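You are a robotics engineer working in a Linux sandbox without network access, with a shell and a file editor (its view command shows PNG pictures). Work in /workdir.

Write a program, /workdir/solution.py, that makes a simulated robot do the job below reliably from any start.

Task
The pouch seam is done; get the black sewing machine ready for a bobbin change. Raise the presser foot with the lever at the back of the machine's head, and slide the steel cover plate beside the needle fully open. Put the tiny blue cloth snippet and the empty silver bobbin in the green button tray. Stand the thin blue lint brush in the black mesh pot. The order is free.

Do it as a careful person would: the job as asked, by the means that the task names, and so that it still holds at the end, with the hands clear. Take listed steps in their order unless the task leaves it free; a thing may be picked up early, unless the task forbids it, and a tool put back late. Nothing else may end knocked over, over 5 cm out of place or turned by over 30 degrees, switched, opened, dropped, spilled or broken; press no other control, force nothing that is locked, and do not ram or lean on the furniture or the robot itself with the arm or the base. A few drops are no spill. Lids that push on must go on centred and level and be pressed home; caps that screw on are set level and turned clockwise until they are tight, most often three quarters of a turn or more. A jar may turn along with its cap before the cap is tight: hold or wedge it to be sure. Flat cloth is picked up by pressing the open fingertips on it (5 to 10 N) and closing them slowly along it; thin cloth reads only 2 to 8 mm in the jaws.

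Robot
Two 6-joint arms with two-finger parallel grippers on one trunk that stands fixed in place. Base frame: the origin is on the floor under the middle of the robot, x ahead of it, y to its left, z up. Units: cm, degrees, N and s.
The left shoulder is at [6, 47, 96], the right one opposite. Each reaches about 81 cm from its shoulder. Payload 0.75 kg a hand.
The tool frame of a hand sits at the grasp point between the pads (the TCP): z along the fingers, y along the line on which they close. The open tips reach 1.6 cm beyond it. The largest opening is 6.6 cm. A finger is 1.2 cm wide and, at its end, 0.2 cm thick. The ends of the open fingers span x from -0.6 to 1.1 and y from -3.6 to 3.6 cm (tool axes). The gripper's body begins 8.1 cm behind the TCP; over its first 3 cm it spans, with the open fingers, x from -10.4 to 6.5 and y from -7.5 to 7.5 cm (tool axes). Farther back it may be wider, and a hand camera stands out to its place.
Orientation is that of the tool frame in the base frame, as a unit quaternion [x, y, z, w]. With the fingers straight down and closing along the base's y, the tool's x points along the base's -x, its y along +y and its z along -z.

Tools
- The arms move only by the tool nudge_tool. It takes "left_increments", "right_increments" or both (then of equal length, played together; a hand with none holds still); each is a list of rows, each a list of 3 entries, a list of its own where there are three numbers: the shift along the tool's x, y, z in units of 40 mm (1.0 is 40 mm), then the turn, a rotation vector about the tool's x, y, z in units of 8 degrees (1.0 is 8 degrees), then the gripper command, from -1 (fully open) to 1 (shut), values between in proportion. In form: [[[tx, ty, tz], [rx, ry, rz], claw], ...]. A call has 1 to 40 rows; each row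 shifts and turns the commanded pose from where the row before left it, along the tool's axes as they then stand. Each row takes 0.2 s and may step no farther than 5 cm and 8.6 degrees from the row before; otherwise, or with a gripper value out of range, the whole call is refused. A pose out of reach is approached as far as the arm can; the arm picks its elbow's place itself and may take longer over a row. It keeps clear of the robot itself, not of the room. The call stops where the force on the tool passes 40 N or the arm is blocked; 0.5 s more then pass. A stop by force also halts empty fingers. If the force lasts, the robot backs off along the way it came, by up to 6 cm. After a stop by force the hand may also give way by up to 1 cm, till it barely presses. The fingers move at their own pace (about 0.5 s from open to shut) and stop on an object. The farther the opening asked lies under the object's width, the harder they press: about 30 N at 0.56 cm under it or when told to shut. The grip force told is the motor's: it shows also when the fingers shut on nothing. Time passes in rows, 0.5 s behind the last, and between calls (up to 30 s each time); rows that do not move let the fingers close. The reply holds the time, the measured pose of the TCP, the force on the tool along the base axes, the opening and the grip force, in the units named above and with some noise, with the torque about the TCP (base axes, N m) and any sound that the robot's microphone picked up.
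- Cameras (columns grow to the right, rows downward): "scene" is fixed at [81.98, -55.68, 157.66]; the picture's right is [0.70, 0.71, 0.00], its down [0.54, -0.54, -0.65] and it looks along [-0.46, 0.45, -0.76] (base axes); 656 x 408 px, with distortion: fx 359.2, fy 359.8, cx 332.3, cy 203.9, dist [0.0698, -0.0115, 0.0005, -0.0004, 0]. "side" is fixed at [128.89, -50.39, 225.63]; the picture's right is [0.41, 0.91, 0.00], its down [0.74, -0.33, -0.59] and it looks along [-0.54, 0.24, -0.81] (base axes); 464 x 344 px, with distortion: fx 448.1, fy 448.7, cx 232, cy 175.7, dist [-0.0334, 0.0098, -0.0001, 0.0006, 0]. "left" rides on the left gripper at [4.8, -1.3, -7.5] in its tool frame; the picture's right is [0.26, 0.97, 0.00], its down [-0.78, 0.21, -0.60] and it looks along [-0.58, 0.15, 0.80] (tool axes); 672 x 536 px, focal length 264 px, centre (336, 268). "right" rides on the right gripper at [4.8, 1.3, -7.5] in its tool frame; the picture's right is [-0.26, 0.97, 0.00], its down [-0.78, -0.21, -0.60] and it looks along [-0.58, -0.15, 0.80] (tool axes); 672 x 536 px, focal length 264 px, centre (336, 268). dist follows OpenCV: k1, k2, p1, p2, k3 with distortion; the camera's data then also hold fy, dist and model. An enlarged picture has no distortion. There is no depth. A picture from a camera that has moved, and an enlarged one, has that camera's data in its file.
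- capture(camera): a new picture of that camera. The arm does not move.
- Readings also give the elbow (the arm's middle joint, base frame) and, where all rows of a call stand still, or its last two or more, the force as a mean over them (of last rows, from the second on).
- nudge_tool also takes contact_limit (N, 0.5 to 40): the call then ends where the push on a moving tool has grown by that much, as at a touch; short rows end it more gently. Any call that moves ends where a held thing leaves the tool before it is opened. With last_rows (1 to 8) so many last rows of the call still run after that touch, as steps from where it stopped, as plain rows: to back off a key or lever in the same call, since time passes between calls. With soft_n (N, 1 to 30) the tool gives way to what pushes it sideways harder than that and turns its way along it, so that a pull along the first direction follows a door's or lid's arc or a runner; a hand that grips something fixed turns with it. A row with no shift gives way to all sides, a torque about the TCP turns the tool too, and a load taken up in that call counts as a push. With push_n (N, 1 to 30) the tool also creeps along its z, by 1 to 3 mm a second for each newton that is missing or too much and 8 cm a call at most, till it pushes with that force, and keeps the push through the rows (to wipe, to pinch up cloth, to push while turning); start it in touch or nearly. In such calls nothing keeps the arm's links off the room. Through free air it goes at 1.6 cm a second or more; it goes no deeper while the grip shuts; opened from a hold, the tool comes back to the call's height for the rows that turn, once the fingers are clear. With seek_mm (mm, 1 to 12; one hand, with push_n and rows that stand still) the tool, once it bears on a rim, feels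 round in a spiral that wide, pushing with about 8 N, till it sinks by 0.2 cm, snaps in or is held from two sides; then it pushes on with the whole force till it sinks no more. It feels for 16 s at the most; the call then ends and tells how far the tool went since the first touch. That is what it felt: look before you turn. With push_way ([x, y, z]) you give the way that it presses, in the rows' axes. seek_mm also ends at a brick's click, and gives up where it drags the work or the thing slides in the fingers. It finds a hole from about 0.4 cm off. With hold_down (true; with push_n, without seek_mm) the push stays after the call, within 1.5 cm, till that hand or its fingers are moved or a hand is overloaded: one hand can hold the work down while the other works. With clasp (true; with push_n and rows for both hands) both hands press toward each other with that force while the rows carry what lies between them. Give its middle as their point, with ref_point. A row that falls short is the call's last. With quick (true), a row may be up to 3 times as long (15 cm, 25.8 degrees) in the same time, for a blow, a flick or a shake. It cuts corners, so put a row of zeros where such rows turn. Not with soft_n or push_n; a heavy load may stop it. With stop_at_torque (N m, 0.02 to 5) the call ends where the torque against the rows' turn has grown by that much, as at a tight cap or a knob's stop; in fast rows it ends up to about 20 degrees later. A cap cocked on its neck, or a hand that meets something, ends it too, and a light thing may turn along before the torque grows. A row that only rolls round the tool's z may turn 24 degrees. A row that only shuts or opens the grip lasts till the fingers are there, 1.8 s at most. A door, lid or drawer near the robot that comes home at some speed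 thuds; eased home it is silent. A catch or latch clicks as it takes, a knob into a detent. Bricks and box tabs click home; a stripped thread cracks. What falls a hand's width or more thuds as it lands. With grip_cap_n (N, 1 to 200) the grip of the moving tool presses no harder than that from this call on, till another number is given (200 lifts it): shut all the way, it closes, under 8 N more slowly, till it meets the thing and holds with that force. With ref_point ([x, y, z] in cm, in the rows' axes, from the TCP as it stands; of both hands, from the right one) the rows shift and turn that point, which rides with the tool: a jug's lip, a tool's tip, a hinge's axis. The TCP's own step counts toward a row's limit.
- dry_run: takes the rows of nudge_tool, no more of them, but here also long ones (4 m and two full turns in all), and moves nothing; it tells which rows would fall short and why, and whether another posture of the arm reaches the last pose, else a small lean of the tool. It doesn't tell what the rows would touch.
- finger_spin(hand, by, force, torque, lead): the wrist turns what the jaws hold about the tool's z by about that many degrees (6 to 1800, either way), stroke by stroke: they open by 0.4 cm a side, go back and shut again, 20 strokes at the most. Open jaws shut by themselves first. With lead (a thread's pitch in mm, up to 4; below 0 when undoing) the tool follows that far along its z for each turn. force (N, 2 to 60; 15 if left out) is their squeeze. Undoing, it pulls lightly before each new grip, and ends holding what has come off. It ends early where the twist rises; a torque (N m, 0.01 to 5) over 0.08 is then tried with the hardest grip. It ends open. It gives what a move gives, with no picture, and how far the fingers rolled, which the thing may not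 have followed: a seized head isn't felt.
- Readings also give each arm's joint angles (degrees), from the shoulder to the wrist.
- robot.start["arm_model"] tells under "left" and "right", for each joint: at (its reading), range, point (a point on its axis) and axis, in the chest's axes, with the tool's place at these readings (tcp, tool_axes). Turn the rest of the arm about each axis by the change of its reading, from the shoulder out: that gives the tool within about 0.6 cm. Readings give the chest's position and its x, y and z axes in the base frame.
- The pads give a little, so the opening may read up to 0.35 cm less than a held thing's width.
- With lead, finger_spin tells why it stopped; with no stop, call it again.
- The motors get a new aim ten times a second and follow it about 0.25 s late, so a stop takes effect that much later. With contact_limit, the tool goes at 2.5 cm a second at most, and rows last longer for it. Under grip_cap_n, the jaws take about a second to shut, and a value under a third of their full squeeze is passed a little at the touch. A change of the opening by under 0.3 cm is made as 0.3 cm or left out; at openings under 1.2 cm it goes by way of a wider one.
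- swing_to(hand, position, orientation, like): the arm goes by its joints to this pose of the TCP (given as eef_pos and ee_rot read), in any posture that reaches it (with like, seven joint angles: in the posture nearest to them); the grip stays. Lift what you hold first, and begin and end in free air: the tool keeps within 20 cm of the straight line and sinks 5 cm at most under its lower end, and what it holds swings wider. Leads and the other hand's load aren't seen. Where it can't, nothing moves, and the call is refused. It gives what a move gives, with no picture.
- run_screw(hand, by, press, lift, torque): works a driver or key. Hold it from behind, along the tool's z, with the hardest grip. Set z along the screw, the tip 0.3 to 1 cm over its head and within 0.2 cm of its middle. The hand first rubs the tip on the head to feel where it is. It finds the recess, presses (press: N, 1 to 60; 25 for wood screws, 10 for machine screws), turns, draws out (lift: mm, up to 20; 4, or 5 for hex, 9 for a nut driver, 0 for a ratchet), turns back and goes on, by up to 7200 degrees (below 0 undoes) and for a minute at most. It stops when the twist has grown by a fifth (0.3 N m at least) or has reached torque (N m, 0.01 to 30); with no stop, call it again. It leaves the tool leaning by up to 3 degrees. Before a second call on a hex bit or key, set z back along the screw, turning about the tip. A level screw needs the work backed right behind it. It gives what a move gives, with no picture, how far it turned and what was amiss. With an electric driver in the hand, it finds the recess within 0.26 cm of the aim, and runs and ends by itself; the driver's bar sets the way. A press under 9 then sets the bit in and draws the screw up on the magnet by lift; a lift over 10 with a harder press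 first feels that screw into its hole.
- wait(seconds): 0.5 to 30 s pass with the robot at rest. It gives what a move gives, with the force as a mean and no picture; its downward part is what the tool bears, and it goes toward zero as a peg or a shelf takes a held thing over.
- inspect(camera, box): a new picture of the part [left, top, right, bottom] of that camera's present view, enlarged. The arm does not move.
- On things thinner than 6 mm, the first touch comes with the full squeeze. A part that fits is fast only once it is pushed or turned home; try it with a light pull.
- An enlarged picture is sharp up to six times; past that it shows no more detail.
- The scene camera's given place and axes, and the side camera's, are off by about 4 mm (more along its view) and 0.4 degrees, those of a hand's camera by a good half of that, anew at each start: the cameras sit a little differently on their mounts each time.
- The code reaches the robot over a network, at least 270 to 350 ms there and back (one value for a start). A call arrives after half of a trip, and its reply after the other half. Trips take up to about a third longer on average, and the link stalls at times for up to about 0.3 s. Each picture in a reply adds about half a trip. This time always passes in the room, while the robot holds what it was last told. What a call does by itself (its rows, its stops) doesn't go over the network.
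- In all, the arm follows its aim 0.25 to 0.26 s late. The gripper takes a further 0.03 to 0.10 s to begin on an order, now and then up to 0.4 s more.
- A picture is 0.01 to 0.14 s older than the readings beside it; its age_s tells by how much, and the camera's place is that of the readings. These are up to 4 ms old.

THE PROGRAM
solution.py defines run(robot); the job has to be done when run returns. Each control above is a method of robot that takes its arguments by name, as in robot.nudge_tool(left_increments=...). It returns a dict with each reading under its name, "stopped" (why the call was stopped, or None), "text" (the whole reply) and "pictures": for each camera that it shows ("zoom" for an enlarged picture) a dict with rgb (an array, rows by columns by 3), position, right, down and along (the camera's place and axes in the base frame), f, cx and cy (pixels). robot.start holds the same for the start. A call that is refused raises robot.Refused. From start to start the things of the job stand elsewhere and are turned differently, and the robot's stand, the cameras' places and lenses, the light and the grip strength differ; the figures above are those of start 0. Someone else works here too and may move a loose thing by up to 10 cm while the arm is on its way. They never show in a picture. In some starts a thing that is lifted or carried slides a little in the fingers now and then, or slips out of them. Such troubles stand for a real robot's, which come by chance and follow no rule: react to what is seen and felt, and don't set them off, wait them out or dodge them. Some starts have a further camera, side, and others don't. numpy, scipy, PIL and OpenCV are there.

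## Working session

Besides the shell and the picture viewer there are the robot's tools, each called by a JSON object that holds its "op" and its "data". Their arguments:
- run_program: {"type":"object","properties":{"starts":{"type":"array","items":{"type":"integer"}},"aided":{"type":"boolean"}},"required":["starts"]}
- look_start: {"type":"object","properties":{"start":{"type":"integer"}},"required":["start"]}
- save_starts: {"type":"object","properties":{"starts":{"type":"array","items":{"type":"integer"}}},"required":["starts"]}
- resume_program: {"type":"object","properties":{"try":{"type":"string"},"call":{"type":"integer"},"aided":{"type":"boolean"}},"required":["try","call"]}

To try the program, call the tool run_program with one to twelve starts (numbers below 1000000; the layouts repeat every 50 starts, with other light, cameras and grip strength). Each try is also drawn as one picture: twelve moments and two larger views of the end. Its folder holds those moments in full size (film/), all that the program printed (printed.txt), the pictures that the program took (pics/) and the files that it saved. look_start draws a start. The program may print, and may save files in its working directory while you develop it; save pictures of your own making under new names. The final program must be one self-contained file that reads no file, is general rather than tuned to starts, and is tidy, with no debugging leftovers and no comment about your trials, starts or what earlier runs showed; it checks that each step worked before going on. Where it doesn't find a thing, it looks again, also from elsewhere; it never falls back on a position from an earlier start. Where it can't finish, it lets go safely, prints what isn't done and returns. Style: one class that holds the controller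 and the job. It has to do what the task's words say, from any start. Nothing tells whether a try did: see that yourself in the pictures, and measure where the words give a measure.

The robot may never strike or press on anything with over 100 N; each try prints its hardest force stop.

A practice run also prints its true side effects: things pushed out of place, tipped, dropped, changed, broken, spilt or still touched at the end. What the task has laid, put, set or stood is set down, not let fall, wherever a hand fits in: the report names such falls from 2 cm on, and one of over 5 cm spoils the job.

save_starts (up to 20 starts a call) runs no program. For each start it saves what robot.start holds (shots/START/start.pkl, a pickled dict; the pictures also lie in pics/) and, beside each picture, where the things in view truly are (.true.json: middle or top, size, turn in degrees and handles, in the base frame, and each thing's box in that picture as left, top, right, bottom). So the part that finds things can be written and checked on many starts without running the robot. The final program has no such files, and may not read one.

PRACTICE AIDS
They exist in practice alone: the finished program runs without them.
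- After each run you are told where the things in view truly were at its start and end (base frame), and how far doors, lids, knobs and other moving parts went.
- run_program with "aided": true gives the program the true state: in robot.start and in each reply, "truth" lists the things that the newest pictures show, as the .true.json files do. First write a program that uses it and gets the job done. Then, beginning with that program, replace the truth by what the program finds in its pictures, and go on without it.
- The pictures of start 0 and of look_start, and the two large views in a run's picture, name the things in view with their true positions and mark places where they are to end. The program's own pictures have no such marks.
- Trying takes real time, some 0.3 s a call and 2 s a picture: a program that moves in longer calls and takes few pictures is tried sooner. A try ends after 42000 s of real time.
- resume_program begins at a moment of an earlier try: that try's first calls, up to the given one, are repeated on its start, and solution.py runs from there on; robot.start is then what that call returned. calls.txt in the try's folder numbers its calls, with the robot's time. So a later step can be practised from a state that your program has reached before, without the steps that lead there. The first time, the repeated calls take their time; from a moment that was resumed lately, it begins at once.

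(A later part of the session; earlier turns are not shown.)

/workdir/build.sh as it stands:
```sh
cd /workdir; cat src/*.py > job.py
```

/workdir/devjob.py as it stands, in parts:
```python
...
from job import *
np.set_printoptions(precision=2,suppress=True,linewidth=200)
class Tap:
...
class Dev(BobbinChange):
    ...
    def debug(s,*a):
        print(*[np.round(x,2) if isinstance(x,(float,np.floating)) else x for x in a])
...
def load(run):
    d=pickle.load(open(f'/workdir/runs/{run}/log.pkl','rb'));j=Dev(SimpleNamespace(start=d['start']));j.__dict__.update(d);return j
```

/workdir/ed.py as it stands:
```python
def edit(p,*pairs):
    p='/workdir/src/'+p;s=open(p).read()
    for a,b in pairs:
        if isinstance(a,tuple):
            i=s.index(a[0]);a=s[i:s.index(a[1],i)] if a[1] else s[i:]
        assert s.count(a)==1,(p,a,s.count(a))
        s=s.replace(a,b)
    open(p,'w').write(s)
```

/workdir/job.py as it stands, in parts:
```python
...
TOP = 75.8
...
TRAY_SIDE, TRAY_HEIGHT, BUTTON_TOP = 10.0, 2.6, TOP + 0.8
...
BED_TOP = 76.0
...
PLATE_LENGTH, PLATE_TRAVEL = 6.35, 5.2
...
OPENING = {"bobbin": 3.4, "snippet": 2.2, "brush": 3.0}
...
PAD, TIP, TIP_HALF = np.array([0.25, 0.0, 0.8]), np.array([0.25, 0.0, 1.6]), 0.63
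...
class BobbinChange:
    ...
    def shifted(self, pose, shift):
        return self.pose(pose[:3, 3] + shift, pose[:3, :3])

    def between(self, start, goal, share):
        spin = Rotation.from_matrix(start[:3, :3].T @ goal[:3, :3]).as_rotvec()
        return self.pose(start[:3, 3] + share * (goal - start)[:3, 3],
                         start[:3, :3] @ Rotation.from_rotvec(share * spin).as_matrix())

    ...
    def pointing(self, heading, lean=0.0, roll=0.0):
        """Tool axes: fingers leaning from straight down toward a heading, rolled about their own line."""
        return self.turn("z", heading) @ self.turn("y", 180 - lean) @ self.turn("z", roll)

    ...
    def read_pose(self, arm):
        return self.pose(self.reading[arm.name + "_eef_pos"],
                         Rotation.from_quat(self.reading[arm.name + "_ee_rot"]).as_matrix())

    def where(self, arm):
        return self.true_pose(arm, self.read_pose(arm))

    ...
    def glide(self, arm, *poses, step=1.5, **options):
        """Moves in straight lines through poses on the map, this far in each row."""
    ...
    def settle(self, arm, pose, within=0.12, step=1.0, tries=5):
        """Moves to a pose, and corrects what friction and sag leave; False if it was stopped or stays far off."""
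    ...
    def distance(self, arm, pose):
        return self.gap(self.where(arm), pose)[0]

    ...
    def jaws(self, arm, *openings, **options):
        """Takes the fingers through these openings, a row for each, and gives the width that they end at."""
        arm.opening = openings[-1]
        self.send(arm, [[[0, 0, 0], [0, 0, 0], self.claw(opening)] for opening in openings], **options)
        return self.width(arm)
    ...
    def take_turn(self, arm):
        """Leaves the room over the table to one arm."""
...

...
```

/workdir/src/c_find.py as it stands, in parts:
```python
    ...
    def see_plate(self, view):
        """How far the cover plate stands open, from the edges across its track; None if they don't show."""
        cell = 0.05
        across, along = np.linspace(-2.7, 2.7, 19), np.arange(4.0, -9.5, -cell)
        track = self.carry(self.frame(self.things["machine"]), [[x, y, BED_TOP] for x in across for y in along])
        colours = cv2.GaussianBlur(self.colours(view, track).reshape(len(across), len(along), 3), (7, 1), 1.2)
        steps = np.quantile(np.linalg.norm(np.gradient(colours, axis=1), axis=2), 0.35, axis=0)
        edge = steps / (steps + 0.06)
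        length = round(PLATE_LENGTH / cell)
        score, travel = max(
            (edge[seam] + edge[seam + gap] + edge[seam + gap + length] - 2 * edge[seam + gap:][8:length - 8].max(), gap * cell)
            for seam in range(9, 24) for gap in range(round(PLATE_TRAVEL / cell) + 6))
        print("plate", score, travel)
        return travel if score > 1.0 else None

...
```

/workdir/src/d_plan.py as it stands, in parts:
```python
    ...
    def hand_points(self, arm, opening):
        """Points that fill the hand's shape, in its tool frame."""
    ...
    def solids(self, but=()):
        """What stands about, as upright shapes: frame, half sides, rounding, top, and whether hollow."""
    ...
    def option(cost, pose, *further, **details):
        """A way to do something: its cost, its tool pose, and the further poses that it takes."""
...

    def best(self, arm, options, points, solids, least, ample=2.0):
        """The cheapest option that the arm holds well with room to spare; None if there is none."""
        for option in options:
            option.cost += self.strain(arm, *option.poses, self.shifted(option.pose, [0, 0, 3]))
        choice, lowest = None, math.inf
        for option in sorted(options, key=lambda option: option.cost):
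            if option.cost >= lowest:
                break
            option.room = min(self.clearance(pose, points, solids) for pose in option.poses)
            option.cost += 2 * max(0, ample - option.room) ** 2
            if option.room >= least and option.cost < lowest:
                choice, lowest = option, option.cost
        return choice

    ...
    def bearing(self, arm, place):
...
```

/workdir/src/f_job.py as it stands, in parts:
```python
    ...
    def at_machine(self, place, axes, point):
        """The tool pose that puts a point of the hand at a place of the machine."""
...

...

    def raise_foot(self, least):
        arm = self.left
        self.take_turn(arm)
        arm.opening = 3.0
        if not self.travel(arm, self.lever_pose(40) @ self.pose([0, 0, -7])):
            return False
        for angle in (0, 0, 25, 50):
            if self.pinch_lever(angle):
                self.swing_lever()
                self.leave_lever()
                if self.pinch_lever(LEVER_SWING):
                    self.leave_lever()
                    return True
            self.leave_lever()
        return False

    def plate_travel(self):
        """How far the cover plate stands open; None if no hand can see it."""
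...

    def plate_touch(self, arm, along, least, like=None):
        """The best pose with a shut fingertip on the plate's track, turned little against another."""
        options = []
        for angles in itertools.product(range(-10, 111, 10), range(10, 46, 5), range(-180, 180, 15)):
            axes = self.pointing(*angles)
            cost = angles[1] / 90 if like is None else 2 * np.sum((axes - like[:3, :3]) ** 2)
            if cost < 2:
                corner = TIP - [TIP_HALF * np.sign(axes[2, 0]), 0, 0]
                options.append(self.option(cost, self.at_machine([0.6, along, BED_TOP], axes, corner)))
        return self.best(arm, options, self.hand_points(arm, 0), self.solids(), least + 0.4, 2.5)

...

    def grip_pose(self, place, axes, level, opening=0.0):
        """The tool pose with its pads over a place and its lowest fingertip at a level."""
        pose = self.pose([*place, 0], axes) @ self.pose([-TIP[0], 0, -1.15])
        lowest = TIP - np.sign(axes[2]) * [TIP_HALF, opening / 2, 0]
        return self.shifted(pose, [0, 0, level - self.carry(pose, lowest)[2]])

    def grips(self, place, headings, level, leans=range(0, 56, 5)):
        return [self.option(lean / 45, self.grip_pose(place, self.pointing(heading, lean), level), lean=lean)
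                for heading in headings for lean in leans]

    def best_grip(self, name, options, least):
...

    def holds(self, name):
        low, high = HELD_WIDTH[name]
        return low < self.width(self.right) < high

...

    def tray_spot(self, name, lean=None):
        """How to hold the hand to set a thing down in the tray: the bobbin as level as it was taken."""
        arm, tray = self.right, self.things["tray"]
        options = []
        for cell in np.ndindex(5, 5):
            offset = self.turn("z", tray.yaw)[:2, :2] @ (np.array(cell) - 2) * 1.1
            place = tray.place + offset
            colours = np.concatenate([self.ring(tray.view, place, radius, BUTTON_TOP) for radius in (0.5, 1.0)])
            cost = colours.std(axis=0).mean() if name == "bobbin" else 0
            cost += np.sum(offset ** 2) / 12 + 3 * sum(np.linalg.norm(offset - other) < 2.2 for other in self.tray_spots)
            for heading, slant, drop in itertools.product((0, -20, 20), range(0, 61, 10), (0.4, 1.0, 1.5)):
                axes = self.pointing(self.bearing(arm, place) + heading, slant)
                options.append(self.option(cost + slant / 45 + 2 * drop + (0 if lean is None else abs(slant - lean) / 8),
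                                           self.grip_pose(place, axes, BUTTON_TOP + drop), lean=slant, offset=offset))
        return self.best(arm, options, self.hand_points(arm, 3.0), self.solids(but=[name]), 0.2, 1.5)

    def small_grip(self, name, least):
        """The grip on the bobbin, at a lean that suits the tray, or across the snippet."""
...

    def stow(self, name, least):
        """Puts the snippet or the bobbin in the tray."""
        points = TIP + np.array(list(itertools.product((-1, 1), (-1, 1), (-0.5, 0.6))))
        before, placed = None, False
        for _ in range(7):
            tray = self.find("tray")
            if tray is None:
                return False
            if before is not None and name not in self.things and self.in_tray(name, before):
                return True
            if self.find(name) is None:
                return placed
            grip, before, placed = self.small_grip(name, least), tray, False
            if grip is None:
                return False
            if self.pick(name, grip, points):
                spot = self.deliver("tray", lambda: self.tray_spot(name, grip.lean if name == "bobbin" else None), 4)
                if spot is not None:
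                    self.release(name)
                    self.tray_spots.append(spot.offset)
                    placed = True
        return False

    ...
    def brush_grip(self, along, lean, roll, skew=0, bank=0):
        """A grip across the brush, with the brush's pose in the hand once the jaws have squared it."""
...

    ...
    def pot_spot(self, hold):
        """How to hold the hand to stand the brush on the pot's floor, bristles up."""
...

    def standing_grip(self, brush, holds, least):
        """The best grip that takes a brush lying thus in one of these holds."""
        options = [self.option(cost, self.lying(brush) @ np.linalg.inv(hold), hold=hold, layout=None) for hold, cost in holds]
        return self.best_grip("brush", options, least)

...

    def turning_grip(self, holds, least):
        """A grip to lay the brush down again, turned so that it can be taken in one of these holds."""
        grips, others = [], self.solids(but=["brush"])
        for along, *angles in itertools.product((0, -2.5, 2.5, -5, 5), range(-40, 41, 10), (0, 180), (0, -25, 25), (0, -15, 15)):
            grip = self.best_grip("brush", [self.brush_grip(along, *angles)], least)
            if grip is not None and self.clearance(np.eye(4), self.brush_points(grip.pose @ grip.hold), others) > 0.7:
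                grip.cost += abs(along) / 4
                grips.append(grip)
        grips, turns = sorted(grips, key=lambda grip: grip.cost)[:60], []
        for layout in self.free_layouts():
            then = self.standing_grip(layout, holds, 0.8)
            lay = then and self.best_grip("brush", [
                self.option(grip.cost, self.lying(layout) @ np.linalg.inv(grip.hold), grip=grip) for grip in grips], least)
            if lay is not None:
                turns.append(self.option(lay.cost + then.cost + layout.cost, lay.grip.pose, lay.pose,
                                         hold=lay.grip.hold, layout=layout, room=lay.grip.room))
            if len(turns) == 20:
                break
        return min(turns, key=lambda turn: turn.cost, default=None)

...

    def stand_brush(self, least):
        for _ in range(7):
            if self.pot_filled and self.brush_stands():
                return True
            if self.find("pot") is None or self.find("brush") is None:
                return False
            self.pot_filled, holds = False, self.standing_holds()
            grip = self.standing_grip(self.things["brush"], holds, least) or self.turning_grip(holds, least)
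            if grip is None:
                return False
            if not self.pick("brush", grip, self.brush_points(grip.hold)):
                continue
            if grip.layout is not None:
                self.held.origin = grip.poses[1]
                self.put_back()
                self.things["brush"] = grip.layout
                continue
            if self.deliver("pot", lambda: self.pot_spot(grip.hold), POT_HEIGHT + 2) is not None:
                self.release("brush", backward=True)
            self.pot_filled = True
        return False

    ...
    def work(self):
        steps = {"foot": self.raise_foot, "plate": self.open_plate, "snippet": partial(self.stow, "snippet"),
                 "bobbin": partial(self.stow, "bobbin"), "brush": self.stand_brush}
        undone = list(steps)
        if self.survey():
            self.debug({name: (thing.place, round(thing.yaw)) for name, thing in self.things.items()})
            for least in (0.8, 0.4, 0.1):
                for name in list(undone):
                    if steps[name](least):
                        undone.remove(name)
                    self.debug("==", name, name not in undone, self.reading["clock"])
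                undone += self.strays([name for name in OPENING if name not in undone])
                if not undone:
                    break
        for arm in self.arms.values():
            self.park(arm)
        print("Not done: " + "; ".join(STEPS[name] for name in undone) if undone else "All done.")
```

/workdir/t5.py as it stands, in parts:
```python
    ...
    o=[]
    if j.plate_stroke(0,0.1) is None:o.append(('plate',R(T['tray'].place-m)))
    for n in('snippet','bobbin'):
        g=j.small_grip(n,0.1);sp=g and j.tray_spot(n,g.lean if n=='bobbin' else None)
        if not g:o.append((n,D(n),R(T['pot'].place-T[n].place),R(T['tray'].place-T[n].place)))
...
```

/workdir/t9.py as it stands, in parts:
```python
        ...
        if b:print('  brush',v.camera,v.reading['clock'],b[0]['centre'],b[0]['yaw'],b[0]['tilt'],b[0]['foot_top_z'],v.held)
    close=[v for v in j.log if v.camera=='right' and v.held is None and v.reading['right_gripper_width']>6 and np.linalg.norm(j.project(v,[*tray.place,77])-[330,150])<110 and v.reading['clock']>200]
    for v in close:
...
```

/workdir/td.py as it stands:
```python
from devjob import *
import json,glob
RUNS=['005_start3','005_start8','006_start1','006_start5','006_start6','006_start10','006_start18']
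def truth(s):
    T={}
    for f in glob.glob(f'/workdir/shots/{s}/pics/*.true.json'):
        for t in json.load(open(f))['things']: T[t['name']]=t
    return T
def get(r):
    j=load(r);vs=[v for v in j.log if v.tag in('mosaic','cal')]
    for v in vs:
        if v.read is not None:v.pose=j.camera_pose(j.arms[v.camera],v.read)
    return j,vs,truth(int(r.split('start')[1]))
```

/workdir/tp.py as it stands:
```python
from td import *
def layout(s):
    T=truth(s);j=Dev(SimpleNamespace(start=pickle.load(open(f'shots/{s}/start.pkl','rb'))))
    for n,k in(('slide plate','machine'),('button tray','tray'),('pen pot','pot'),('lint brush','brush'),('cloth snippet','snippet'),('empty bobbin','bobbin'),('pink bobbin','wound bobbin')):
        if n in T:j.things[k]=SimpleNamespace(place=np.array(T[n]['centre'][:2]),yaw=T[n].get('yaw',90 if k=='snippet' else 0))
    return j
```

```bash
cd /workdir; python3 - <<'E'
from ed import edit
edit('f_job.py',
 ("def raise_foot(self, least):","def raise_foot(self):"),
 (('''    def plate_touch(''','''    def grip_pose('''),'''    def plate_touch(self, arm, along, like=None):
        """The best pose with a shut fingertip on the plate's track, turned little against another."""
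        options = []
        for angles in itertools.product(range(-10, 111, 10), range(10, 46, 5), range(-180, 180, 15)):
            axes = self.pointing(*angles)
            cost = angles[1] / 90 if like is None else 2 * np.sum((axes - like[:3, :3]) ** 2)
            if cost < 2:
                corner = TIP - [TIP_HALF * np.sign(axes[2, 0]), 0, 0]
                options.append(self.option(cost, self.at_machine([0.6, along, BED_TOP], axes, corner)))
        return self.best(arm, options, self.hand_points(arm, 0), self.solids(), 0.5, 2.5)

    def plate_stroke(self, travel):
        """With which arm and between which poses to draw the plate out, or part of the way where room is short."""
        start, rest = min(-1.6, 1.6 - travel), PLATE_TRAVEL - travel + 1.0
        strokes = []
        for arm in self.arms.values():
            first = self.plate_touch(arm, start)
            for length, cost in ((rest, 0), (min(rest, 3.4), 2)):
                last = first and self.plate_touch(arm, start - length, first.pose)
                if last is not None:
                    strokes.append(self.option(cost + first.cost + last.cost, first.pose, last.pose, arm=arm, length=length))
        return min(strokes, key=lambda stroke: stroke.cost, default=None)

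    def press_down(self, arm, force):
        return {"push_n": force, "push_way": (-self.read_pose(arm)[2, :3]).tolist()}

    def draw_plate(self, stroke, force):
        """Presses the shut fingertips on the plate and draws them along its track."""
        arm, (first, last) = stroke.arm, stroke.poses
        self.debug("stroke", arm.name, stroke.cost, stroke.length, force)
        self.take_turn(arm)
        arm.opening = 0
        if not self.travel(arm, self.shifted(self.between(first, last, 2.5 / stroke.length), [0, 0, 3.5])):
            return
        if self.settle(arm, self.shifted(first, [0, 0, 1.0]), within=0.2):
            self.settle(arm, self.shifted(first, [0, 0, 0.1]), within=0.15, tries=2)
            self.jaws(arm, *[0] * 6, **self.press_down(arm, force))
            self.say(arm, "press %s" % first[:3, 3])
            for share in (0.3, 0.6, 0.9, 1, 1, 1):
                goal = self.between(first, last, share)
                goal[2, 3] = self.where(arm)[2, 3]
                if self.distance(arm, goal) > 0.3:
                    self.glide(arm, goal, step=0.3, **self.press_down(arm, force))
            self.say(arm, "drag %s" % last[:3, 3])
        self.settle(arm, self.shifted(self.where(arm), [0, 0, 3]), within=0.6)

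    def open_plate(self):
        travel, force = 0.0, 12
        for _ in range(6):
            stroke = self.plate_stroke(travel)
            if stroke is None:
                break
            self.draw_plate(stroke, force)
            before, travel = travel, self.plate_travel()
            if travel is None:
                break
            if travel > PLATE_TRAVEL - 0.25:
                return True
            if travel < before + stroke.length - 1:
                force = min(force + 6, 28)
        return False

    # ------------------------------------------------- taking and carrying

'''),
 (('''    def grips(''','''    def holds('''),'''    def best_grip(self, name, options, least=-0.1):
        return self.best(self.right, options, self.hand_points(self.right, OPENING[name]), self.solids(but=[name]), least, 1.5)

'''),
 (('''    def tray_spot(''','''        arm, tray ='''),'''    def tray_spot(self, name, up=None):
        """How to hold the hand to set a thing down in the tray, if it may be with this way in the hand up."""
'''),
 (('''            for heading, slant, drop in''','''    def stow('''),'''            for swerve, lean, drop in itertools.product((0, -20, 20), range(0, 61, 10), (0.4, 1.0, 1.5)):
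                axes = self.pointing(self.bearing(arm, place) + swerve, lean)
                tipping = 0 if up is None else 7 * np.linalg.norm(axes[2] - up)
                options.append(self.option(cost + lean / 45 + 2 * drop + tipping,
                                           self.grip_pose(place, axes, BUTTON_TOP + drop), offset=offset))
        return self.best(arm, options, self.hand_points(arm, 3.0), self.solids(but=[name]), 0.2, 1.5)

    def snippet_grip(self):
        """The grip on the snippet, closing along it if there is room."""
        snippet, options = self.things["snippet"], []
        for turn, lean in itertools.product(range(0, 360, 15), range(-30, 56, 5)):
            pose = self.grip_pose(snippet.place, self.pointing(snippet.yaw + turn, lean), TOP + 0.05)
            options.append(self.option(abs(lean) / 45 + 1 - abs(math.sin(math.radians(turn))), pose))
        return self.best_grip("snippet", options)

    def bobbin_grip(self):
        """The grip on the bobbin, if it may be at the lean that the tray will need."""
        spot, options = self.tray_spot("bobbin"), []
        for heading, bank, lean in itertools.product(range(0, 360, 15), (0, -15, 15), range(-30, 56, 5)):
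            axes = self.turn("z", heading) @ self.turn("x", bank) @ self.pointing(0, lean)
            tipping = 0 if spot is None else 5 * np.linalg.norm(axes[2] - spot.pose[2, :3])
            pose = self.grip_pose(self.things["bobbin"].place, axes, TOP + (0.05 if bank else 0.2), OPENING["bobbin"] - 0.6)
            options.append(self.option(abs(lean) / 90 + abs(bank) / 10 + tipping, pose))
        return self.best_grip("bobbin", options)

'''),
 ("def stow(self, name, least):","def stow(self, name):"),
 ("            grip, before, placed = self.small_grip(name, least), tray, False\n",'''            before, placed = tray, False
            grip = self.bobbin_grip() if name == "bobbin" else self.snippet_grip()
'''),
 ('''lambda: self.tray_spot(name, grip.lean if name == "bobbin" else None), 4)''','''partial(self.tray_spot, name, grip.pose[2, :3] if name == "bobbin" else None), 4)'''),
 ("def standing_grip(self, brush, holds, least):","def standing_grip(self, brush, holds):"),
 ('''layout=None) for hold, cost in holds]
        return self.best_grip("brush", options, least)''','''layout=None) for hold, cost in holds]
        return self.best_grip("brush", options, 0.3)'''),
 ("def turning_grip(self, holds, least):","def turning_grip(self, holds):"),
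 ("[self.brush_grip(along, *angles)], least)","[self.brush_grip(along, *angles)])"),
 ("self.standing_grip(layout, holds, 0.8)","self.standing_grip(layout, holds)"),
 ("grip=grip) for grip in grips], least)","grip=grip) for grip in grips], 0.5)"),
 ("def stand_brush(self, least):","def stand_brush(self):"),
 ('''holds, least) or self.turning_grip(holds, least)''','''holds) or self.turning_grip(holds)'''),
 ("lambda: self.pot_spot(grip.hold)","partial(self.pot_spot, grip.hold)"),
 ("for least in (0.8, 0.4, 0.1):","for _ in range(3):"),
 ("steps[name](least)","steps[name]()"))
edit('d_plan.py',("option.cost += 2 * max(0, ample - option.room) ** 2","option.cost += 2.5 * max(0, ample - option.room) ** 2"))
E
sh build.sh; python3 - <<'E'
s=open('t5.py').read()
s=s.replace("j.plate_stroke(0,0.1) is None","(st:=j.plate_stroke(0)) is None or (st.length<5 and j.plate_stroke(3) is None)")
s=s.replace("g=j.small_grip(n,0.1);sp=g and j.tray_spot(n,g.lean if n=='bobbin' else None)","g=getattr(j,n+'_grip')();sp=g and j.tray_spot(n,g.pose[2,:3] if n=='bobbin' else None)")
s=s.replace(",h,0.1)",",h)").replace("(h,0.1)","(h)")
open('t5.py','w').write(s)
E
(python3 t5.py 1 40 > v/o1 2>&1 &) ; python3 t5.py 2 40; sleep 20; cat v/o1
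```

```text
turns 8 319.2969534397125
turns 5 318.65196466445923
```

```bash
cd /workdir; python3 - <<'E'
s=open('devjob.py').read()
s=s.replace("np.set_printoptions(","import builtins,os\ndef print(*a):\n    if '/runs/' in os.getcwd() or not os.getcwd().endswith('workdir'):builtins.print(*a,file=open('dbg.txt','a'))\n    else:builtins.print(*a)\nnp.set_printoptions(",1)
open('devjob.py','w').write(s)
from ed import edit
edit('c_find.py',('print("plate", score, travel)','self.debug("plate", score, travel)'))
E
sh build.sh
```

```text
(no output)
```

{"op": "run_program", "data": {"starts": [7,3,6,14,18,8], "aided": true}}

```text
start 7: the program ran to its end; ended at 479 s after 233 calls; force stops 0; side effects: none; picture: runs/012_start7/film.png
truly, at the start (base frame, cm): presser foot lever middle [34.9, 20.3, 83.9], turned to -0.0 degrees (shut 0.0, open 80.0); slide plate middle [40.0, 15.6, 75.9], slid to 0.0 (shut 0.0, open 5.2); cloth snippet middle [37.2, -2.9, 76.0], its own corners [[37.8, -3.7, 75.8], [37.5, -1.6, 75.8], [36.7, -1.5, 76.0], [36.8, -4.0, 76.2]], 100% lying open; button tray middle [51.2, 2.0, 77.2], turned 100.0 degrees; empty bobbin middle [48.0, -20.8, 76.4], turned 92.0 degrees; lint brush middle [53.2, -12.6, 76.2], turned -44.0 degrees; pen pot middle [51.2, -32.2, 80.7], turned 30.0 degrees; foot pressure screw middle [38.2, 20.4, 95.6], turned to 0.0 degrees (shut -180.0, open 180.0); thread take-up lever middle [40.0, 18.7, 92.0], slid to -0.0 (shut -3.5, open 1.2); thread tension dial middle [38.1, 17.8, 86.1], turned to 0.0 degrees (shut -120.0, open 120.0); needle bar middle [39.6, 20.1, 86.5], slid to 0.77 (shut -0.3, open 2.9); table leaf middle [42.9, -15.1, 74.9], turned to -0.0 degrees (shut 0.0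, open 119.0); presser foot middle [38.4, 20.0, 81.6], slid to -0.0 (shut 0.0, open 1.0); button middle [49.1, -1.3, 76.4], turned -43.0 degrees; pink bobbin middle [34.0, -29.4, 76.4], turned 90.0 degrees; button middle [49.3, 1.2, 76.5], turned -6.0 degrees
truly, at the end (base frame, cm): presser foot lever middle [33.0, 20.3, 88.2], turned to 80.0 degrees (shut 0.0, open 80.0); slide plate middle [40.0, 10.5, 75.9], slid to 5.17 (shut 0.0, open 5.2); button tray middle [51.2, 2.0, 77.2], turned 100.0 degrees; empty bobbin middle [50.2, 0.8, 77.2], turned 162.0 degrees; lint brush middle [51.8, -33.1, 82.6], turned -45.0 degrees; pen pot middle [51.2, -32.2, 80.7], turned 30.0 degrees; hand crank middle [40.0, 59.8, 95.6], turned to -0.0 degrees (shut 0.0, open 360.0); bobbin winder lever middle [36.9, 46.2, 95.4], turned to 0.0 degrees (shut 0.0, open 50.0); pink thread spool middle [29.5, 83.0, 77.9], turned 90.0 degrees; hand wheel middle [40.0, 51.9, 90.3], turned to -0.0 degrees (shut 0.0, open 360.0); pink bobbin middle [34.0, -29.4, 76.4], turned 90.0 degrees; winder spindle middle [41.2, 45.8, 95.0], turned to 0.0 degrees (shut 0.0, open 360.0); black thread spool middle [27.9, 92.4, 77.9], turned 90.0 degrees; white thread spool middle [32.2, 89.4, 77.9], turned 90.0 degrees; navy thread spool middle [40.0, 41.8, 96.8], turned 90.0 degrees
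truly, parts that move: presser foot lever turns from 0 (shut) to 80 (open) degrees: -0 at the start, -0 to 80 on the way, 80 at the end; slide plate slides from 0 (shut) to 52 (open) mm: 0 at the start, 0 to 52 on the way, 51.7 at the end; foot pressure screw turns from -180 (shut) to 180 (open) degrees: 0 at the start, 0 to 0 on the way, 0 at the end; thread take-up lever slides from -35 (shut) to 12 (open) mm: -0 at the start, -0 to -0 on the way, -0 at the end; thread tension dial turns from -120 (shut) to 120 (open) degrees: 0 at the start, 0 to 0 on the way, 0 at the end; needle bar slides from -3 (shut) to 29 (open) mm: 7.7 at the start, 7.7 to 7.7 on the way, 7.7 at the end; table leaf turns from 0 (shut) to 119 (open) degrees: -0 at the start, -0 to -0 on the way, -0 at the end; presser foot slides from 0 (shut) to 10 (open) mm: -0 at the start, -0 to 8.3 on the way, 8.3 at the end
All done.

start 3: the program ran to its end; ended at 374 s after 186 calls; force stops 1, the hardest at 40 N; side effects: none; picture: runs/012_start3/film.png
truly, at the start (base frame, cm): presser foot lever middle [34.9, 25.3, 83.9], turned to -0.0 degrees (shut 0.0, open 80.0); slide plate middle [40.0, 20.6, 75.9], slid to 0.0 (shut 0.0, open 5.2); cloth snippet middle [37.2, 2.2, 76.0], its own corners [[37.8, 1.3, 75.8], [37.5, 3.4, 75.8], [36.7, 3.5, 76.0], [36.8, 1.0, 76.2]], 100% lying open; button tray middle [44.3, 0.8, 77.1], turned 179.0 degrees; empty bobbin middle [58.3, -16.8, 76.4], turned -66.0 degrees; lint brush middle [39.8, -12.2, 76.2], turned 167.0 degrees; pen pot middle [43.0, -23.3, 80.7], turned -52.0 degrees; foot pressure screw middle [38.2, 25.4, 95.6], turned to 0.0 degrees (shut -180.0, open 180.0); thread take-up lever middle [40.0,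 23.7, 92.0], slid to -0.0 (shut -3.5, open 1.2); thread tension dial middle [38.1, 22.8, 86.1], turned to 0.0 degrees (shut -120.0, open 120.0); needle bar middle [39.6, 25.1, 86.5], slid to 0.77 (shut -0.3, open 2.9); button middle [41.2, -1.7, 76.4], turned 110.0 degrees; pink bobbin middle [28.2, -20.0, 76.4], turned 90.0 degrees; presser foot middle [38.4, 25.0, 81.6], slid to -0.0 (shut 0.0, open 1.0); button middle [42.7, 1.3, 76.4], turned -1.0 degrees; button middle [42.2, 3.8, 76.4], turned -112.0 degrees
truly, at the end (base frame, cm): presser foot lever middle [33.0, 25.3, 88.2], turned to 80.0 degrees (shut 0.0, open 80.0); slide plate middle [40.0, 15.4, 75.9], slid to 5.2 (shut 0.0, open 5.2); cloth snippet middle [47.1, -1.2, 76.9], its own corners [[47.7, -1.0, 77.2], [47.2, -1.3, 77.3], [46.4, -1.0, 77.2], [47.2, -0.7, 76.2]], 65% lying open; button tray middle [44.3, 0.8, 77.1], turned 179.0 degrees; empty bobbin middle [44.3, 2.8, 77.1], turned -40.0 degrees; lint brush middle [36.2, -22.7, 83.7], turned 52.0 degrees; pen pot middle [35.9, -22.3, 80.7], turned -53.0 degrees; hand crank middle [40.0, 64.8, 95.6], turned to -0.0 degrees (shut 0.0, open 360.0); bobbin winder lever middle [36.8, 51.2, 95.4], turned to 0.0 degrees (shut 0.0, open 50.0); hand wheel middle [40.0, 56.9, 90.3], turned to -0.0 degrees (shut 0.0, open 360.0); winder spindle middle [41.2, 50.8, 95.0], turned to 0.0 degrees (shut 0.0, open 360.0); pink thread spool middle [29.5, 88.0, 77.9], turned 90.0 degrees; navy thread spool middle [40.0, 46.8, 96.8], turned 90.0 degrees; pink bobbin middle [28.2, -20.0, 76.4], turned 90.0 degrees; black thread spool middle [27.9, 97.4, 77.9], turned 90.0 degrees
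truly, parts that move: presser foot lever turns from 0 (shut) to 80 (open) degrees: -0 at the start, -0 to 80 on the way, 80 at the end; slide plate slides from 0 (shut) to 52 (open) mm: 0 at the start, 0 to 52 on the way, 52 at the end; foot pressure screw turns from -180 (shut) to 180 (open) degrees: 0 at the start, 0 to 0 on the way, 0 at the end; thread take-up lever slides from -35 (shut) to 12 (open) mm: -0 at the start, -0 to -0 on the way, -0 at the end; thread tension dial turns from -120 (shut) to 120 (open) degrees: 0 at the start, 0 to 0 on the way, 0 at the end; needle bar slides from -3 (shut) to 29 (open) mm: 7.7 at the start, 7.7 to 7.7 on the way, 7.7 at the end; presser foot slides from 0 (shut) to 10 (open) mm: -0 at the start, -0 to 8.3 on the way, 8.3 at the end; hand crank turns from 0 (shut) to 360 (open) degrees: -0 at the start, -0 to -0 on the way, -0 at the end
All done.

start 6: the program ran to its end; ended at 441 s after 212 calls; force stops 0; side effects: none; picture: runs/012_start6/film.png
truly, at the start (base frame, cm): presser foot lever middle [34.9, 20.3, 83.9], turned to -0.0 degrees (shut 0.0, open 80.0); slide plate middle [40.0, 15.6, 75.9], slid to 0.0 (shut 0.0, open 5.2); cloth snippet middle [37.2, -2.9, 76.0], its own corners [[37.8, -3.7, 75.8], [37.5, -1.6, 75.8], [36.7, -1.5, 76.0], [36.8, -4.0, 76.2]], 100% lying open; button tray middle [53.9, -0.5, 77.2], turned -57.0 degrees; empty bobbin middle [53.3, -20.1, 76.4], turned -167.0 degrees; lint brush middle [55.3, -9.8, 76.2], turned 1.0 degrees; pen pot middle [55.1, -31.6, 80.7], turned 48.0 degrees; foot pressure screw middle [38.2, 20.4, 95.6], turned to 0.0 degrees (shut -180.0, open 180.0); thread take-up lever middle [40.0, 18.7, 92.0], slid to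 -0.0 (shut -3.5, open 1.2); thread tension dial middle [38.1, 17.8, 86.1], turned to 0.0 degrees (shut -120.0, open 120.0); needle bar middle [39.6, 20.1, 86.5], slid to 0.77 (shut -0.3, open 2.9); presser foot middle [38.4, 20.0, 81.6], slid to -0.0 (shut 0.0, open 1.0); navy thread spool middle [40.0, 41.8, 96.8], turned 90.0 degrees; bobbin winder lever middle [36.9, 46.2, 95.4], turned to 0.0 degrees (shut 0.0, open 50.0); winder spindle middle [41.2, 45.8, 95.0], turned to 0.0 degrees (shut 0.0, open 360.0); table leaf middle [42.9, -15.1, 74.9], turned to -0.0 degrees (shut 0.0, open 119.0)
truly, at the end (base frame, cm): presser foot lever middle [33.0, 20.3, 88.2], turned to 80.0 degrees (shut 0.0, open 80.0); slide plate middle [40.0, 10.5, 75.9], slid to 5.16 (shut 0.0, open 5.2); cloth snippet middle [53.8, -0.5, 77.3], its own corners [[54.1, -0.1, 77.6], [53.8, 0.1, 77.2], [53.2, -0.4, 76.7], [54.0, -0.7, 76.7]], 50% lying open; button tray middle [53.9, -0.5, 77.2], turned -57.0 degrees; empty bobbin middle [56.5, -0.2, 77.2], turned -116.0 degrees; lint brush middle [55.3, -31.5, 83.7], turned 158.0 degrees; pen pot middle [55.1, -31.6, 80.7], turned 48.0 degrees; hand crank middle [40.0, 59.8, 95.6], turned to -0.0 degrees (shut 0.0, open 360.0); bobbin winder lever middle [36.9, 46.2, 95.4], turned to 0.0 degrees (shut 0.0, open 50.0); hand wheel middle [40.0, 51.9, 90.3], turned to -0.0 degrees (shut 0.0, open 360.0); pink bobbin middle [34.0, -28.2, 76.4], turned 90.0 degrees; winder spindle middle [41.2, 45.8, 95.0], turned to 0.0 degrees (shut 0.0, open 360.0); navy thread spool middle [40.0, 41.8, 96.8], turned 90.0 degrees
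truly, parts that move: presser foot lever turns from 0 (shut) to 80 (open) degrees: -0 at the start, -0 to 80 on the way, 80 at the end; slide plate slides from 0 (shut) to 52 (open) mm: 0 at the start, 0 to 52 on the way, 51.6 at the end; foot pressure screw turns from -180 (shut) to 180 (open) degrees: 0 at the start, 0 to 0 on the way, 0 at the end; thread take-up lever slides from -35 (shut) to 12 (open) mm: -0 at the start, -0 to -0 on the way, -0 at the end; thread tension dial turns from -120 (shut) to 120 (open) degrees: 0 at the start, 0 to 0 on the way, 0 at the end; needle bar slides from -3 (shut) to 29 (open) mm: 7.7 at the start, 7.7 to 7.7 on the way, 7.7 at the end; presser foot slides from 0 (shut) to 10 (open) mm: -0 at the start, -0 to 8.3 on the way, 8.3 at the end; bobbin winder lever turns from 0 (shut) to 50 (open) degrees: 0 at the start, 0 to 0 on the way, 0 at the end
All done.

start 14: the program ran to its end; ended at 553 s after 263 calls; force stops 0; side effects: none; picture: runs/012_start14/film.png
truly, at the start (base frame, cm): presser foot lever middle [34.9, 20.3, 83.9], turned to -0.0 degrees (shut 0.0, open 80.0); slide plate middle [40.0, 15.6, 75.9], slid to 0.0 (shut 0.0, open 5.2); cloth snippet middle [37.2, -2.9, 76.0], its own corners [[37.8, -3.7, 75.8], [37.5, -1.6, 75.8], [36.7, -1.5, 76.0], [36.8, -4.0, 76.2]], 100% lying open; button tray middle [44.8, 1.0, 77.1], turned 68.0 degrees; empty bobbin middle [58.4, -19.8, 76.4], turned 159.0 degrees; lint brush middle [44.6, -16.5, 76.2], turned -20.0 degrees; pen pot middle [50.4, -27.5, 80.7], turned 99.0 degrees; foot pressure screw middle [38.2, 20.4, 95.6], turned to 0.0 degrees (shut -180.0, open 180.0); thread take-up lever middle [40.0, 18.7, 92.0],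 slid to -0.0 (shut -3.5, open 1.2); needle bar middle [39.6, 20.1, 86.5], slid to 0.77 (shut -0.3, open 2.9); thread tension dial middle [38.1, 17.8, 86.1], turned to 0.0 degrees (shut -120.0, open 120.0); navy thread spool middle [40.0, 41.8, 96.8], turned 90.0 degrees; presser foot middle [38.4, 20.0, 81.6], slid to -0.0 (shut 0.0, open 1.0); winder spindle middle [41.2, 45.8, 95.0], turned to 0.0 degrees (shut 0.0, open 360.0); bobbin winder lever middle [36.9, 46.2, 95.4], turned to 0.0 degrees (shut 0.0, open 50.0); stitch length lever middle [45.2, 45.6, 82.9], turned to 22.0 degrees (shut 30.0, open -28.0)
truly, at the end (base frame, cm): presser foot lever middle [33.0, 20.3, 88.2], turned to 80.0 degrees (shut 0.0, open 80.0); slide plate middle [40.0, 10.5, 75.9], slid to 5.15 (shut 0.0, open 5.2); cloth snippet middle [46.7, 1.1, 76.7], its own corners [[46.3, 0.1, 76.7], [47.8, 1.6, 76.6], [47.3, 2.4, 76.6], [45.5, 0.8, 77.0]], 100% lying open; button tray middle [44.8, 0.8, 77.1], turned 68.0 degrees; empty bobbin middle [43.0, -0.8, 77.1], turned -142.0 degrees; lint brush middle [51.1, -28.2, 82.6], turned -44.0 degrees; pen pot middle [50.4, -27.5, 80.7], turned 99.0 degrees; hand crank middle [40.0, 59.8, 95.6], turned to -0.0 degrees (shut 0.0, open 360.0); bobbin winder lever middle [36.9, 46.2, 95.4], turned to 0.0 degrees (shut 0.0, open 50.0); pink thread spool middle [29.5, 83.0, 77.9], turned 90.0 degrees; hand wheel middle [40.0, 51.9, 90.3], turned to -0.0 degrees (shut 0.0, open 360.0); pink bobbin middle [34.0, -30.0, 76.4], turned 90.0 degrees; winder spindle middle [41.2, 45.8, 95.0], turned to 0.0 degrees (shut 0.0, open 360.0); black thread spool middle [27.9, 92.4, 77.9], turned 90.0 degrees; white thread spool middle [32.2, 89.4, 77.9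], turned 90.0 degrees; navy thread spool middle [40.0, 41.8, 96.8], turned 90.0 degrees
truly, parts that move: presser foot lever turns from 0 (shut) to 80 (open) degrees: -0 at the start, -0 to 80 on the way, 80 at the end; slide plate slides from 0 (shut) to 52 (open) mm: 0 at the start, 0 to 52 on the way, 51.5 at the end; foot pressure screw turns from -180 (shut) to 180 (open) degrees: 0 at the start, 0 to 0 on the way, 0 at the end; thread take-up lever slides from -35 (shut) to 12 (open) mm: -0 at the start, -0 to -0 on the way, -0 at the end; needle bar slides from -3 (shut) to 29 (open) mm: 7.7 at the start, 7.7 to 7.7 on the way, 7.7 at the end; thread tension dial turns from -120 (shut) to 120 (open) degrees: 0 at the start, 0 to 0 on the way, 0 at the end; presser foot slides from 0 (shut) to 10 (open) mm: -0 at the start, -0 to 8.3 on the way, 8.3 at the end; winder spindle turns from 0 (shut) to 360 (open) degrees: 0 at the start, 0 to 0 on the way, 0 at the end
All done.

start 18: the program ran to its end; ended at 497 s after 261 calls; force stops 0; side effects: none; picture: runs/012_start18/film.png
truly, at the start (base frame, cm): presser foot lever middle [39.9, 20.3, 83.9], turned to -0.0 degrees (shut 0.0, open 80.0); slide plate middle [45.0, 15.6, 75.9], slid to 0.0 (shut 0.0, open 5.2); cloth snippet middle [42.2, -2.9, 76.0], its own corners [[42.8, -3.7, 75.8], [42.5, -1.6, 75.8], [41.7, -1.5, 76.0], [41.8, -4.0, 76.2]], 100% lying open; button tray middle [61.4, -7.9, 77.1], turned -19.0 degrees; empty bobbin middle [59.2, -16.8, 76.4], turned -17.0 degrees; lint brush middle [37.3, -11.7, 76.2], turned 36.0 degrees; pen pot middle [56.7, -25.7, 80.7], turned -79.0 degrees; foot pressure screw middle [43.2, 20.4, 95.6], turned to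 0.0 degrees (shut -180.0, open 180.0); thread take-up lever middle [45.0, 18.7, 92.0], slid to -0.0 (shut -3.5, open 1.2); thread tension dial middle [43.1, 17.8, 86.1], turned to 0.0 degrees (shut -120.0, open 120.0); needle bar middle [44.6, 20.1, 86.5], slid to 0.77 (shut -0.3, open 2.9); presser foot middle [43.4, 20.0, 81.6], slid to -0.0 (shut 0.0, open 1.0); navy thread spool middle [45.0, 41.8, 96.8], turned 90.0 degrees; pink bobbin middle [39.0, -28.4, 76.4], turned 90.0 degrees; table leaf middle [47.9, -15.1, 74.9], turned to -0.0 degrees (shut 0.0, open 119.0); bobbin winder lever middle [41.9, 46.2, 95.4], turned to 0.0 degrees (shut 0.0, open 50.0)
truly, at the end (base frame, cm): presser foot lever middle [38.0, 20.3, 88.2], turned to 80.0 degrees (shut 0.0, open 80.0); slide plate middle [45.0, 10.5, 75.9], slid to 5.16 (shut 0.0, open 5.2); cloth snippet middle [68.8, -2.4, 76.0], its own corners [[69.8, -2.7, 76.0], [67.7, -3.0, 76.0], [67.4, -2.2, 75.9], [69.8, -1.6, 76.0]], 100% lying open; button tray middle [61.4, -7.9, 77.1], turned -19.0 degrees; empty bobbin middle [61.4, -7.9, 77.1], turned 54.0 degrees; lint brush middle [57.6, -24.7, 82.6], turned 87.0 degrees; pen pot middle [57.3, -25.7, 80.7], turned -78.0 degrees; hand crank middle [45.0, 59.8, 95.6], turned to -0.0 degrees (shut 0.0, open 360.0); bobbin winder lever middle [41.9, 46.2, 95.4], turned to 0.0 degrees (shut 0.0, open 50.0); pink bobbin middle [39.0, -28.4, 76.4], turned 90.0 degrees; hand wheel middle [45.0, 51.9, 90.3], turned to -0.0 degrees (shut 0.0, open 360.0); black thread spool middle [32.9, 92.4, 77.9], turned 90.0 degrees
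truly, parts that move: presser foot lever turns from 0 (shut) to 80 (open) degrees: -0 at the start, -0 to 80 on the way, 80 at the end; slide plate slides from 0 (shut) to 52 (open) mm: 0 at the start, 0 to 52 on the way, 51.6 at the end; foot pressure screw turns from -180 (shut) to 180 (open) degrees: 0 at the start, 0 to 0 on the way, 0 at the end; thread take-up lever slides from -35 (shut) to 12 (open) mm: -0 at the start, -0 to -0 on the way, -0 at the end; thread tension dial turns from -120 (shut) to 120 (open) degrees: 0 at the start, 0 to 0 on the way, 0 at the end; needle bar slides from -3 (shut) to 29 (open) mm: 7.7 at the start, 7.7 to 7.7 on the way, 7.7 at the end; presser foot slides from 0 (shut) to 10 (open) mm: -0 at the start, -0 to 8.3 on the way, 8.3 at the end; table leaf turns from 0 (shut) to 119 (open) degrees: -0 at the start, -0 to -0 on the way, -0 at the end
Not done: put the snippet in the tray

start 8: the program ran to its end; ended at 485 s after 235 calls; force stops 0; side effects: none; picture: runs/012_start8/film.png
truly, at the start (base frame, cm): presser foot lever middle [39.9, 15.3, 83.9], turned to -0.0 degrees (shut 0.0, open 80.0); slide plate middle [45.0, 10.6, 75.9], slid to 0.0 (shut 0.0, open 5.2); cloth snippet middle [42.3, -7.8, 76.0], its own corners [[42.8, -8.7, 75.8], [42.5, -6.6, 75.8], [41.7, -6.5, 76.0], [41.8, -9.0, 76.2]], 100% lying open; button tray middle [59.7, -8.9, 77.1], turned -7.0 degrees; empty bobbin middle [56.1, -19.2, 76.4], turned 4.0 degrees; lint brush middle [58.9, -24.3, 76.2], turned -10.0 degrees; pen pot middle [54.5, -34.1, 80.7], turned 131.0 degrees; foot pressure screw middle [43.2, 15.4, 95.6], turned to 0.0 degrees (shut -180.0, open 180.0); thread take-up lever middle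 [45.0, 13.7, 92.0], slid to -0.0 (shut -3.5, open 1.2); thread tension dial middle [43.1, 12.8, 86.1], turned to 0.0 degrees (shut -120.0, open 120.0); needle bar middle [44.6, 15.1, 86.5], slid to 0.77 (shut -0.3, open 2.9); presser foot middle [43.4, 15.0, 81.6], slid to -0.0 (shut 0.0, open 1.0); navy thread spool middle [45.0, 36.8, 96.8], turned 90.0 degrees; bobbin winder lever middle [41.8, 41.2, 95.4], turned to 0.0 degrees (shut 0.0, open 50.0); winder spindle middle [46.2, 40.8, 95.0], turned to 0.0 degrees (shut 0.0, open 360.0); button middle [57.2, -5.9, 76.4], turned -150.0 degrees
truly, at the end (base frame, cm): presser foot lever middle [38.0, 15.3, 88.2], turned to 80.0 degrees (shut 0.0, open 80.0); slide plate middle [45.0, 5.4, 75.9], slid to 5.2 (shut 0.0, open 5.2); cloth snippet middle [61.9, -7.6, 76.8], its own corners [[62.0, -7.7, 76.3], [61.7, -7.3, 76.2], [61.2, -7.0, 76.9], [61.5, -8.2, 77.2]], 56% lying open; button tray middle [59.7, -8.9, 77.1], turned -7.0 degrees; empty bobbin middle [58.6, -8.7, 77.1], turned 34.0 degrees; lint brush middle [55.2, -35.4, 83.7], turned -124.0 degrees; pen pot middle [54.5, -34.1, 80.7], turned 131.0 degrees; pink bobbin middle [39.0, -36.6, 76.4], turned 90.0 degrees; hand crank middle [45.0, 54.8, 95.6], turned to -0.0 degrees (shut 0.0, open 360.0); black thread spool middle [32.9, 87.4, 77.9], turned 90.0 degrees; white thread spool middle [37.2, 84.4, 77.9], turned 90.0 degrees
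truly, parts that move: presser foot lever turns from 0 (shut) to 80 (open) degrees: -0 at the start, -0 to 80 on the way, 80 at the end; slide plate slides from 0 (shut) to 52 (open) mm: 0 at the start, 0 to 52 on the way, 52 at the end; foot pressure screw turns from -180 (shut) to 180 (open) degrees: 0 at the start, 0 to 0 on the way, 0 at the end; thread take-up lever slides from -35 (shut) to 12 (open) mm: -0 at the start, -0 to -0 on the way, -0 at the end; thread tension dial turns from -120 (shut) to 120 (open) degrees: 0 at the start, 0 to 0 on the way, 0 at the end; needle bar slides from -3 (shut) to 29 (open) mm: 7.7 at the start, 7.7 to 7.7 on the way, 7.7 at the end; presser foot slides from 0 (shut) to 10 (open) mm: -0 at the start, -0 to 8.3 on the way, 8.3 at the end; bobbin winder lever turns from 0 (shut) to 50 (open) degrees: 0 at the start, 0 to 0 on the way, 0 at the end
All done.
```

```bash
cd /workdir; cat > tl.py <<'E'
"""truth timeline: tl.py run name"""
from td import *
j=load(sys.argv[1]);last=None
for v in j.log:
    for t in getattr(v,'truth',0) or []:
        if sys.argv[2] in t['name'] and t['name'] in('cloth snippet','empty bobbin','lint brush','pen pot','button tray'):
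            k=(t['centre'],t.get('lies_open'),t.get('tilt'))
            if k!=last:print(j.log.index(v),v.camera,v.reading['clock'],*k,v.held,'w',v.reading['right_gripper_width'])
            last=k
E
python3 tl.py 012_start18 snip; python3 tl.py 012_start7 snip;python3 tl.py 012_start3 snip; grep -v "^lever" runs/012_start18/dbg.txt | cut -c1-200 | sed -n 2,40p; grep -B4 -A3 STOP runs/012_start3/dbg.txt | cut -c1-200
```

```text
0 scene 11.5 [42.2, -2.9, 76.0] 1.0 None None w 6.6
0 scene 11.2 [37.2, -2.9, 76.0] 1.0 None None w 6.61
0 scene 11.1 [37.2, 2.2, 76.0] 1.0 None None w 6.59
== foot True 159.8
stroke left 2.55 6.2 12
press [45.26 14.63 77.42] t 174.7 p [45.46 14.44 77.61] F [-7.2, 6.1, 17.1] w 0.0 20.4 q [ 53.  52.  71. -37.  70.   1.] 
drag [45.2   8.76 77.43] t 183.4 p [45.26  8.66 77.63] F [-6.6, 17.1, 17.5] w 0.0 20.3 q [ 55.  52.  68. -34.  62.  -2.] 
plate 2.31 5.2
== plate True 193.9
grip snippet [-0.26  0.   -0.97] 0.43 2.03 [42.73 -1.99]
at [42.69 -2.01 77.62] t 232.7 p [42.81 -1.78 77.85] F [-2.1, -4.2, 9.5] w 2.18 0.4 q [ 54.  49.  70. -12.  49.  39.] 
press t 234.6 p [42.82 -1.78 77.85] F [2.2, 1.3, 9.5] w 2.18 0.3 q [ 54.  49.  70. -12.  49.  39.] 
shut t 238.2 p [42.82 -1.69 77.84] F [-1.0, -3.8, 9.8] w 0.05 25.9 q [ 54.  49.  70. -13.  48.  40.] 
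grip snippet [-0.34  0.   -0.94] 0.62 2.15 [42.74 -2.04]
at [42.61 -2.12 77.65] t 262.3 p [42.71 -2.01 77.87] F [-0.1, 1.3, 8.7] w 2.15 0.1 q [ 56.  48.  72. -21.  47.  58.] 
press t 264.1 p [42.71 -2.05 77.86] F [1.7, 4.0, 10.8] w 2.16 0.1 q [ 56.  48.  72. -21.  47.  58.] 
shut t 269.1 p [42.79 -2.21 77.87] F [4.6, 9.3, 9.8] w 0.11 26.2 q [ 56.  48.  72. -21.  47.  58.] 
lifted t 272.4 p [42.82 -2.09 81.04] F [13.2, 21.1, -5.6] w 0.11 25.9 q [ 56.  45.  72. -20.  50.  56.] 
spot tray 6.84 1.16 [63.18 -2.34]
== snippet False 291.9
grip bobbin [-0.57  0.   -0.82] 3.67 0.51 [ 59.7 -15.9]
at [ 59.26 -15.78  77.82] t 314.5 p [ 59.76 -15.41  79.02] F [-7.2, -1.2, 28.6] w 3.4 0.1 q [ 39.  52.  67. -43.  44.  78.] 
shut t 315.7 p [ 59.79 -15.36  79.02] F [7.0, 12.0, 29.2] w 0.0 20.3 q [ 39.  52.  67. -43.  44.  78.] 
grip bobbin [-0.64  0.   -0.77] 3.78 0.39 [ 59.7 -16.1]
at [ 59.17 -15.96  77.79] t 349.0 p [ 59.24 -15.91  77.83] F [11.3, 8.0, -7.0] w 3.4 0.0 q [ 40.  52.  72. -52.  42.  89.] 
shut t 350.2 p [ 59.18 -15.87  77.84] F [11.6, 8.4, 0.3] w 1.93 26.3 q [ 40.  52.  72. -52.  42.  89.] 
lifted t 352.1 p [ 59.02 -16.12  80.51] F [1.4, -0.2, -8.3] w 1.93 26.2 q [ 40.  49.  72. -49.  45.  85.] 
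spot tray 4.61 1.28 [61.84 -7.06]
over True False t 358.7 p [61.62 -7.58 83.7 ] F [-22.2, -12.1, 3.0] w 1.93 26.4 q [ 31.  52.  59.  26.  34. -44.] 
down t 364.5 p [61.56 -7.33 79.42] F [22.9, 12.6, -5.7] w 1.93 26.2 q [ 31.  57.  58.  30.  31. -48.] 
== bobbin True 371.7
grip brush [ 0.17  0.   -0.98] 2.05 3.79 [ 37.8  -10.77]
at [41.85 -7.76 77.56] t 396.8 p [41.88 -7.69 77.63] F [-17.8, -20.5, 4.0] w 3.0 0.0 q [47. 55. 57.  0. 78.  9.] 
shut t 398.0 p [41.94 -7.63 77.63] F [-9.7, -10.4, 5.3] w 1.22 25.5 q [47. 55. 57.  0. 77.  9.] 
lifted t 399.8 p [41.75 -7.84 80.2 ] F [-2.8, -3.4, -8.1] w 1.22 26.5 q [47. 52. 57.  0. 80.  9.] 
spot pot 0.78 1.99 [ 57.7 -24.6]
over True False t 406.4 p [ 57.64 -24.5  101.08] F [5.6, 0.0, 5.8] w 1.22 25.1 q [   4.   32.   80.   73.   73. -108.] 
down t 413.4 p [ 57.63 -24.38  89.22] F [17.2, 2.1, -2.1] w 1.22 26.4 q [   4.   43.   84.   78.   70. -125.] 
in pot [np.float64(1.0), np.float64(1.0)] 1.0
== brush True 433.0
== snippet False 452.3
== snippet False 482.0
lever 70.47 24.4
lever 74.2 30.34
lever 78.45 34.63
lever 81.68 39.66
  STOP stopped in row 2 (left hand): the force on the tool passed its limit at 40 N (the readings are from after the stop); the commanded pose is now the mea
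lever 82.16 4.7
== foot True 159.4
stroke left 1.31 6.2 12Traceback (most recent call last):
  File "/workdir/tl.py", line 8, in <module>
    if k!=last:print(j.log.index(v),v.camera,v.reading['clock'],*k,v.held,'w',v.reading['right_gripper_width'])
                     ~~~~~~~~~~~^^^
ValueError: The truth value of an array with more than one element is ambiguous. Use a.any() or a.all()
Traceback (most recent call last):
  File "/workdir/tl.py", line 8, in <module>
    if k!=last:print(j.log.index(v),v.camera,v.reading['clock'],*k,v.held,'w',v.reading['right_gripper_width'])
                     ~~~~~~~~~~~^^^
ValueError: operands could not be broadcast together with shapes (901,1946,3) (412,656,3) 
Traceback (most recent call last):
  File "/workdir/tl.py", line 8, in <module>
    if k!=last:print(j.log.index(v),v.camera,v.reading['clock'],*k,v.held,'w',v.reading['right_gripper_width'])
                     ~~~~~~~~~~~^^^
ValueError: operands could not be broadcast together with shapes (1029,1843,3) (412,656,3) 
```

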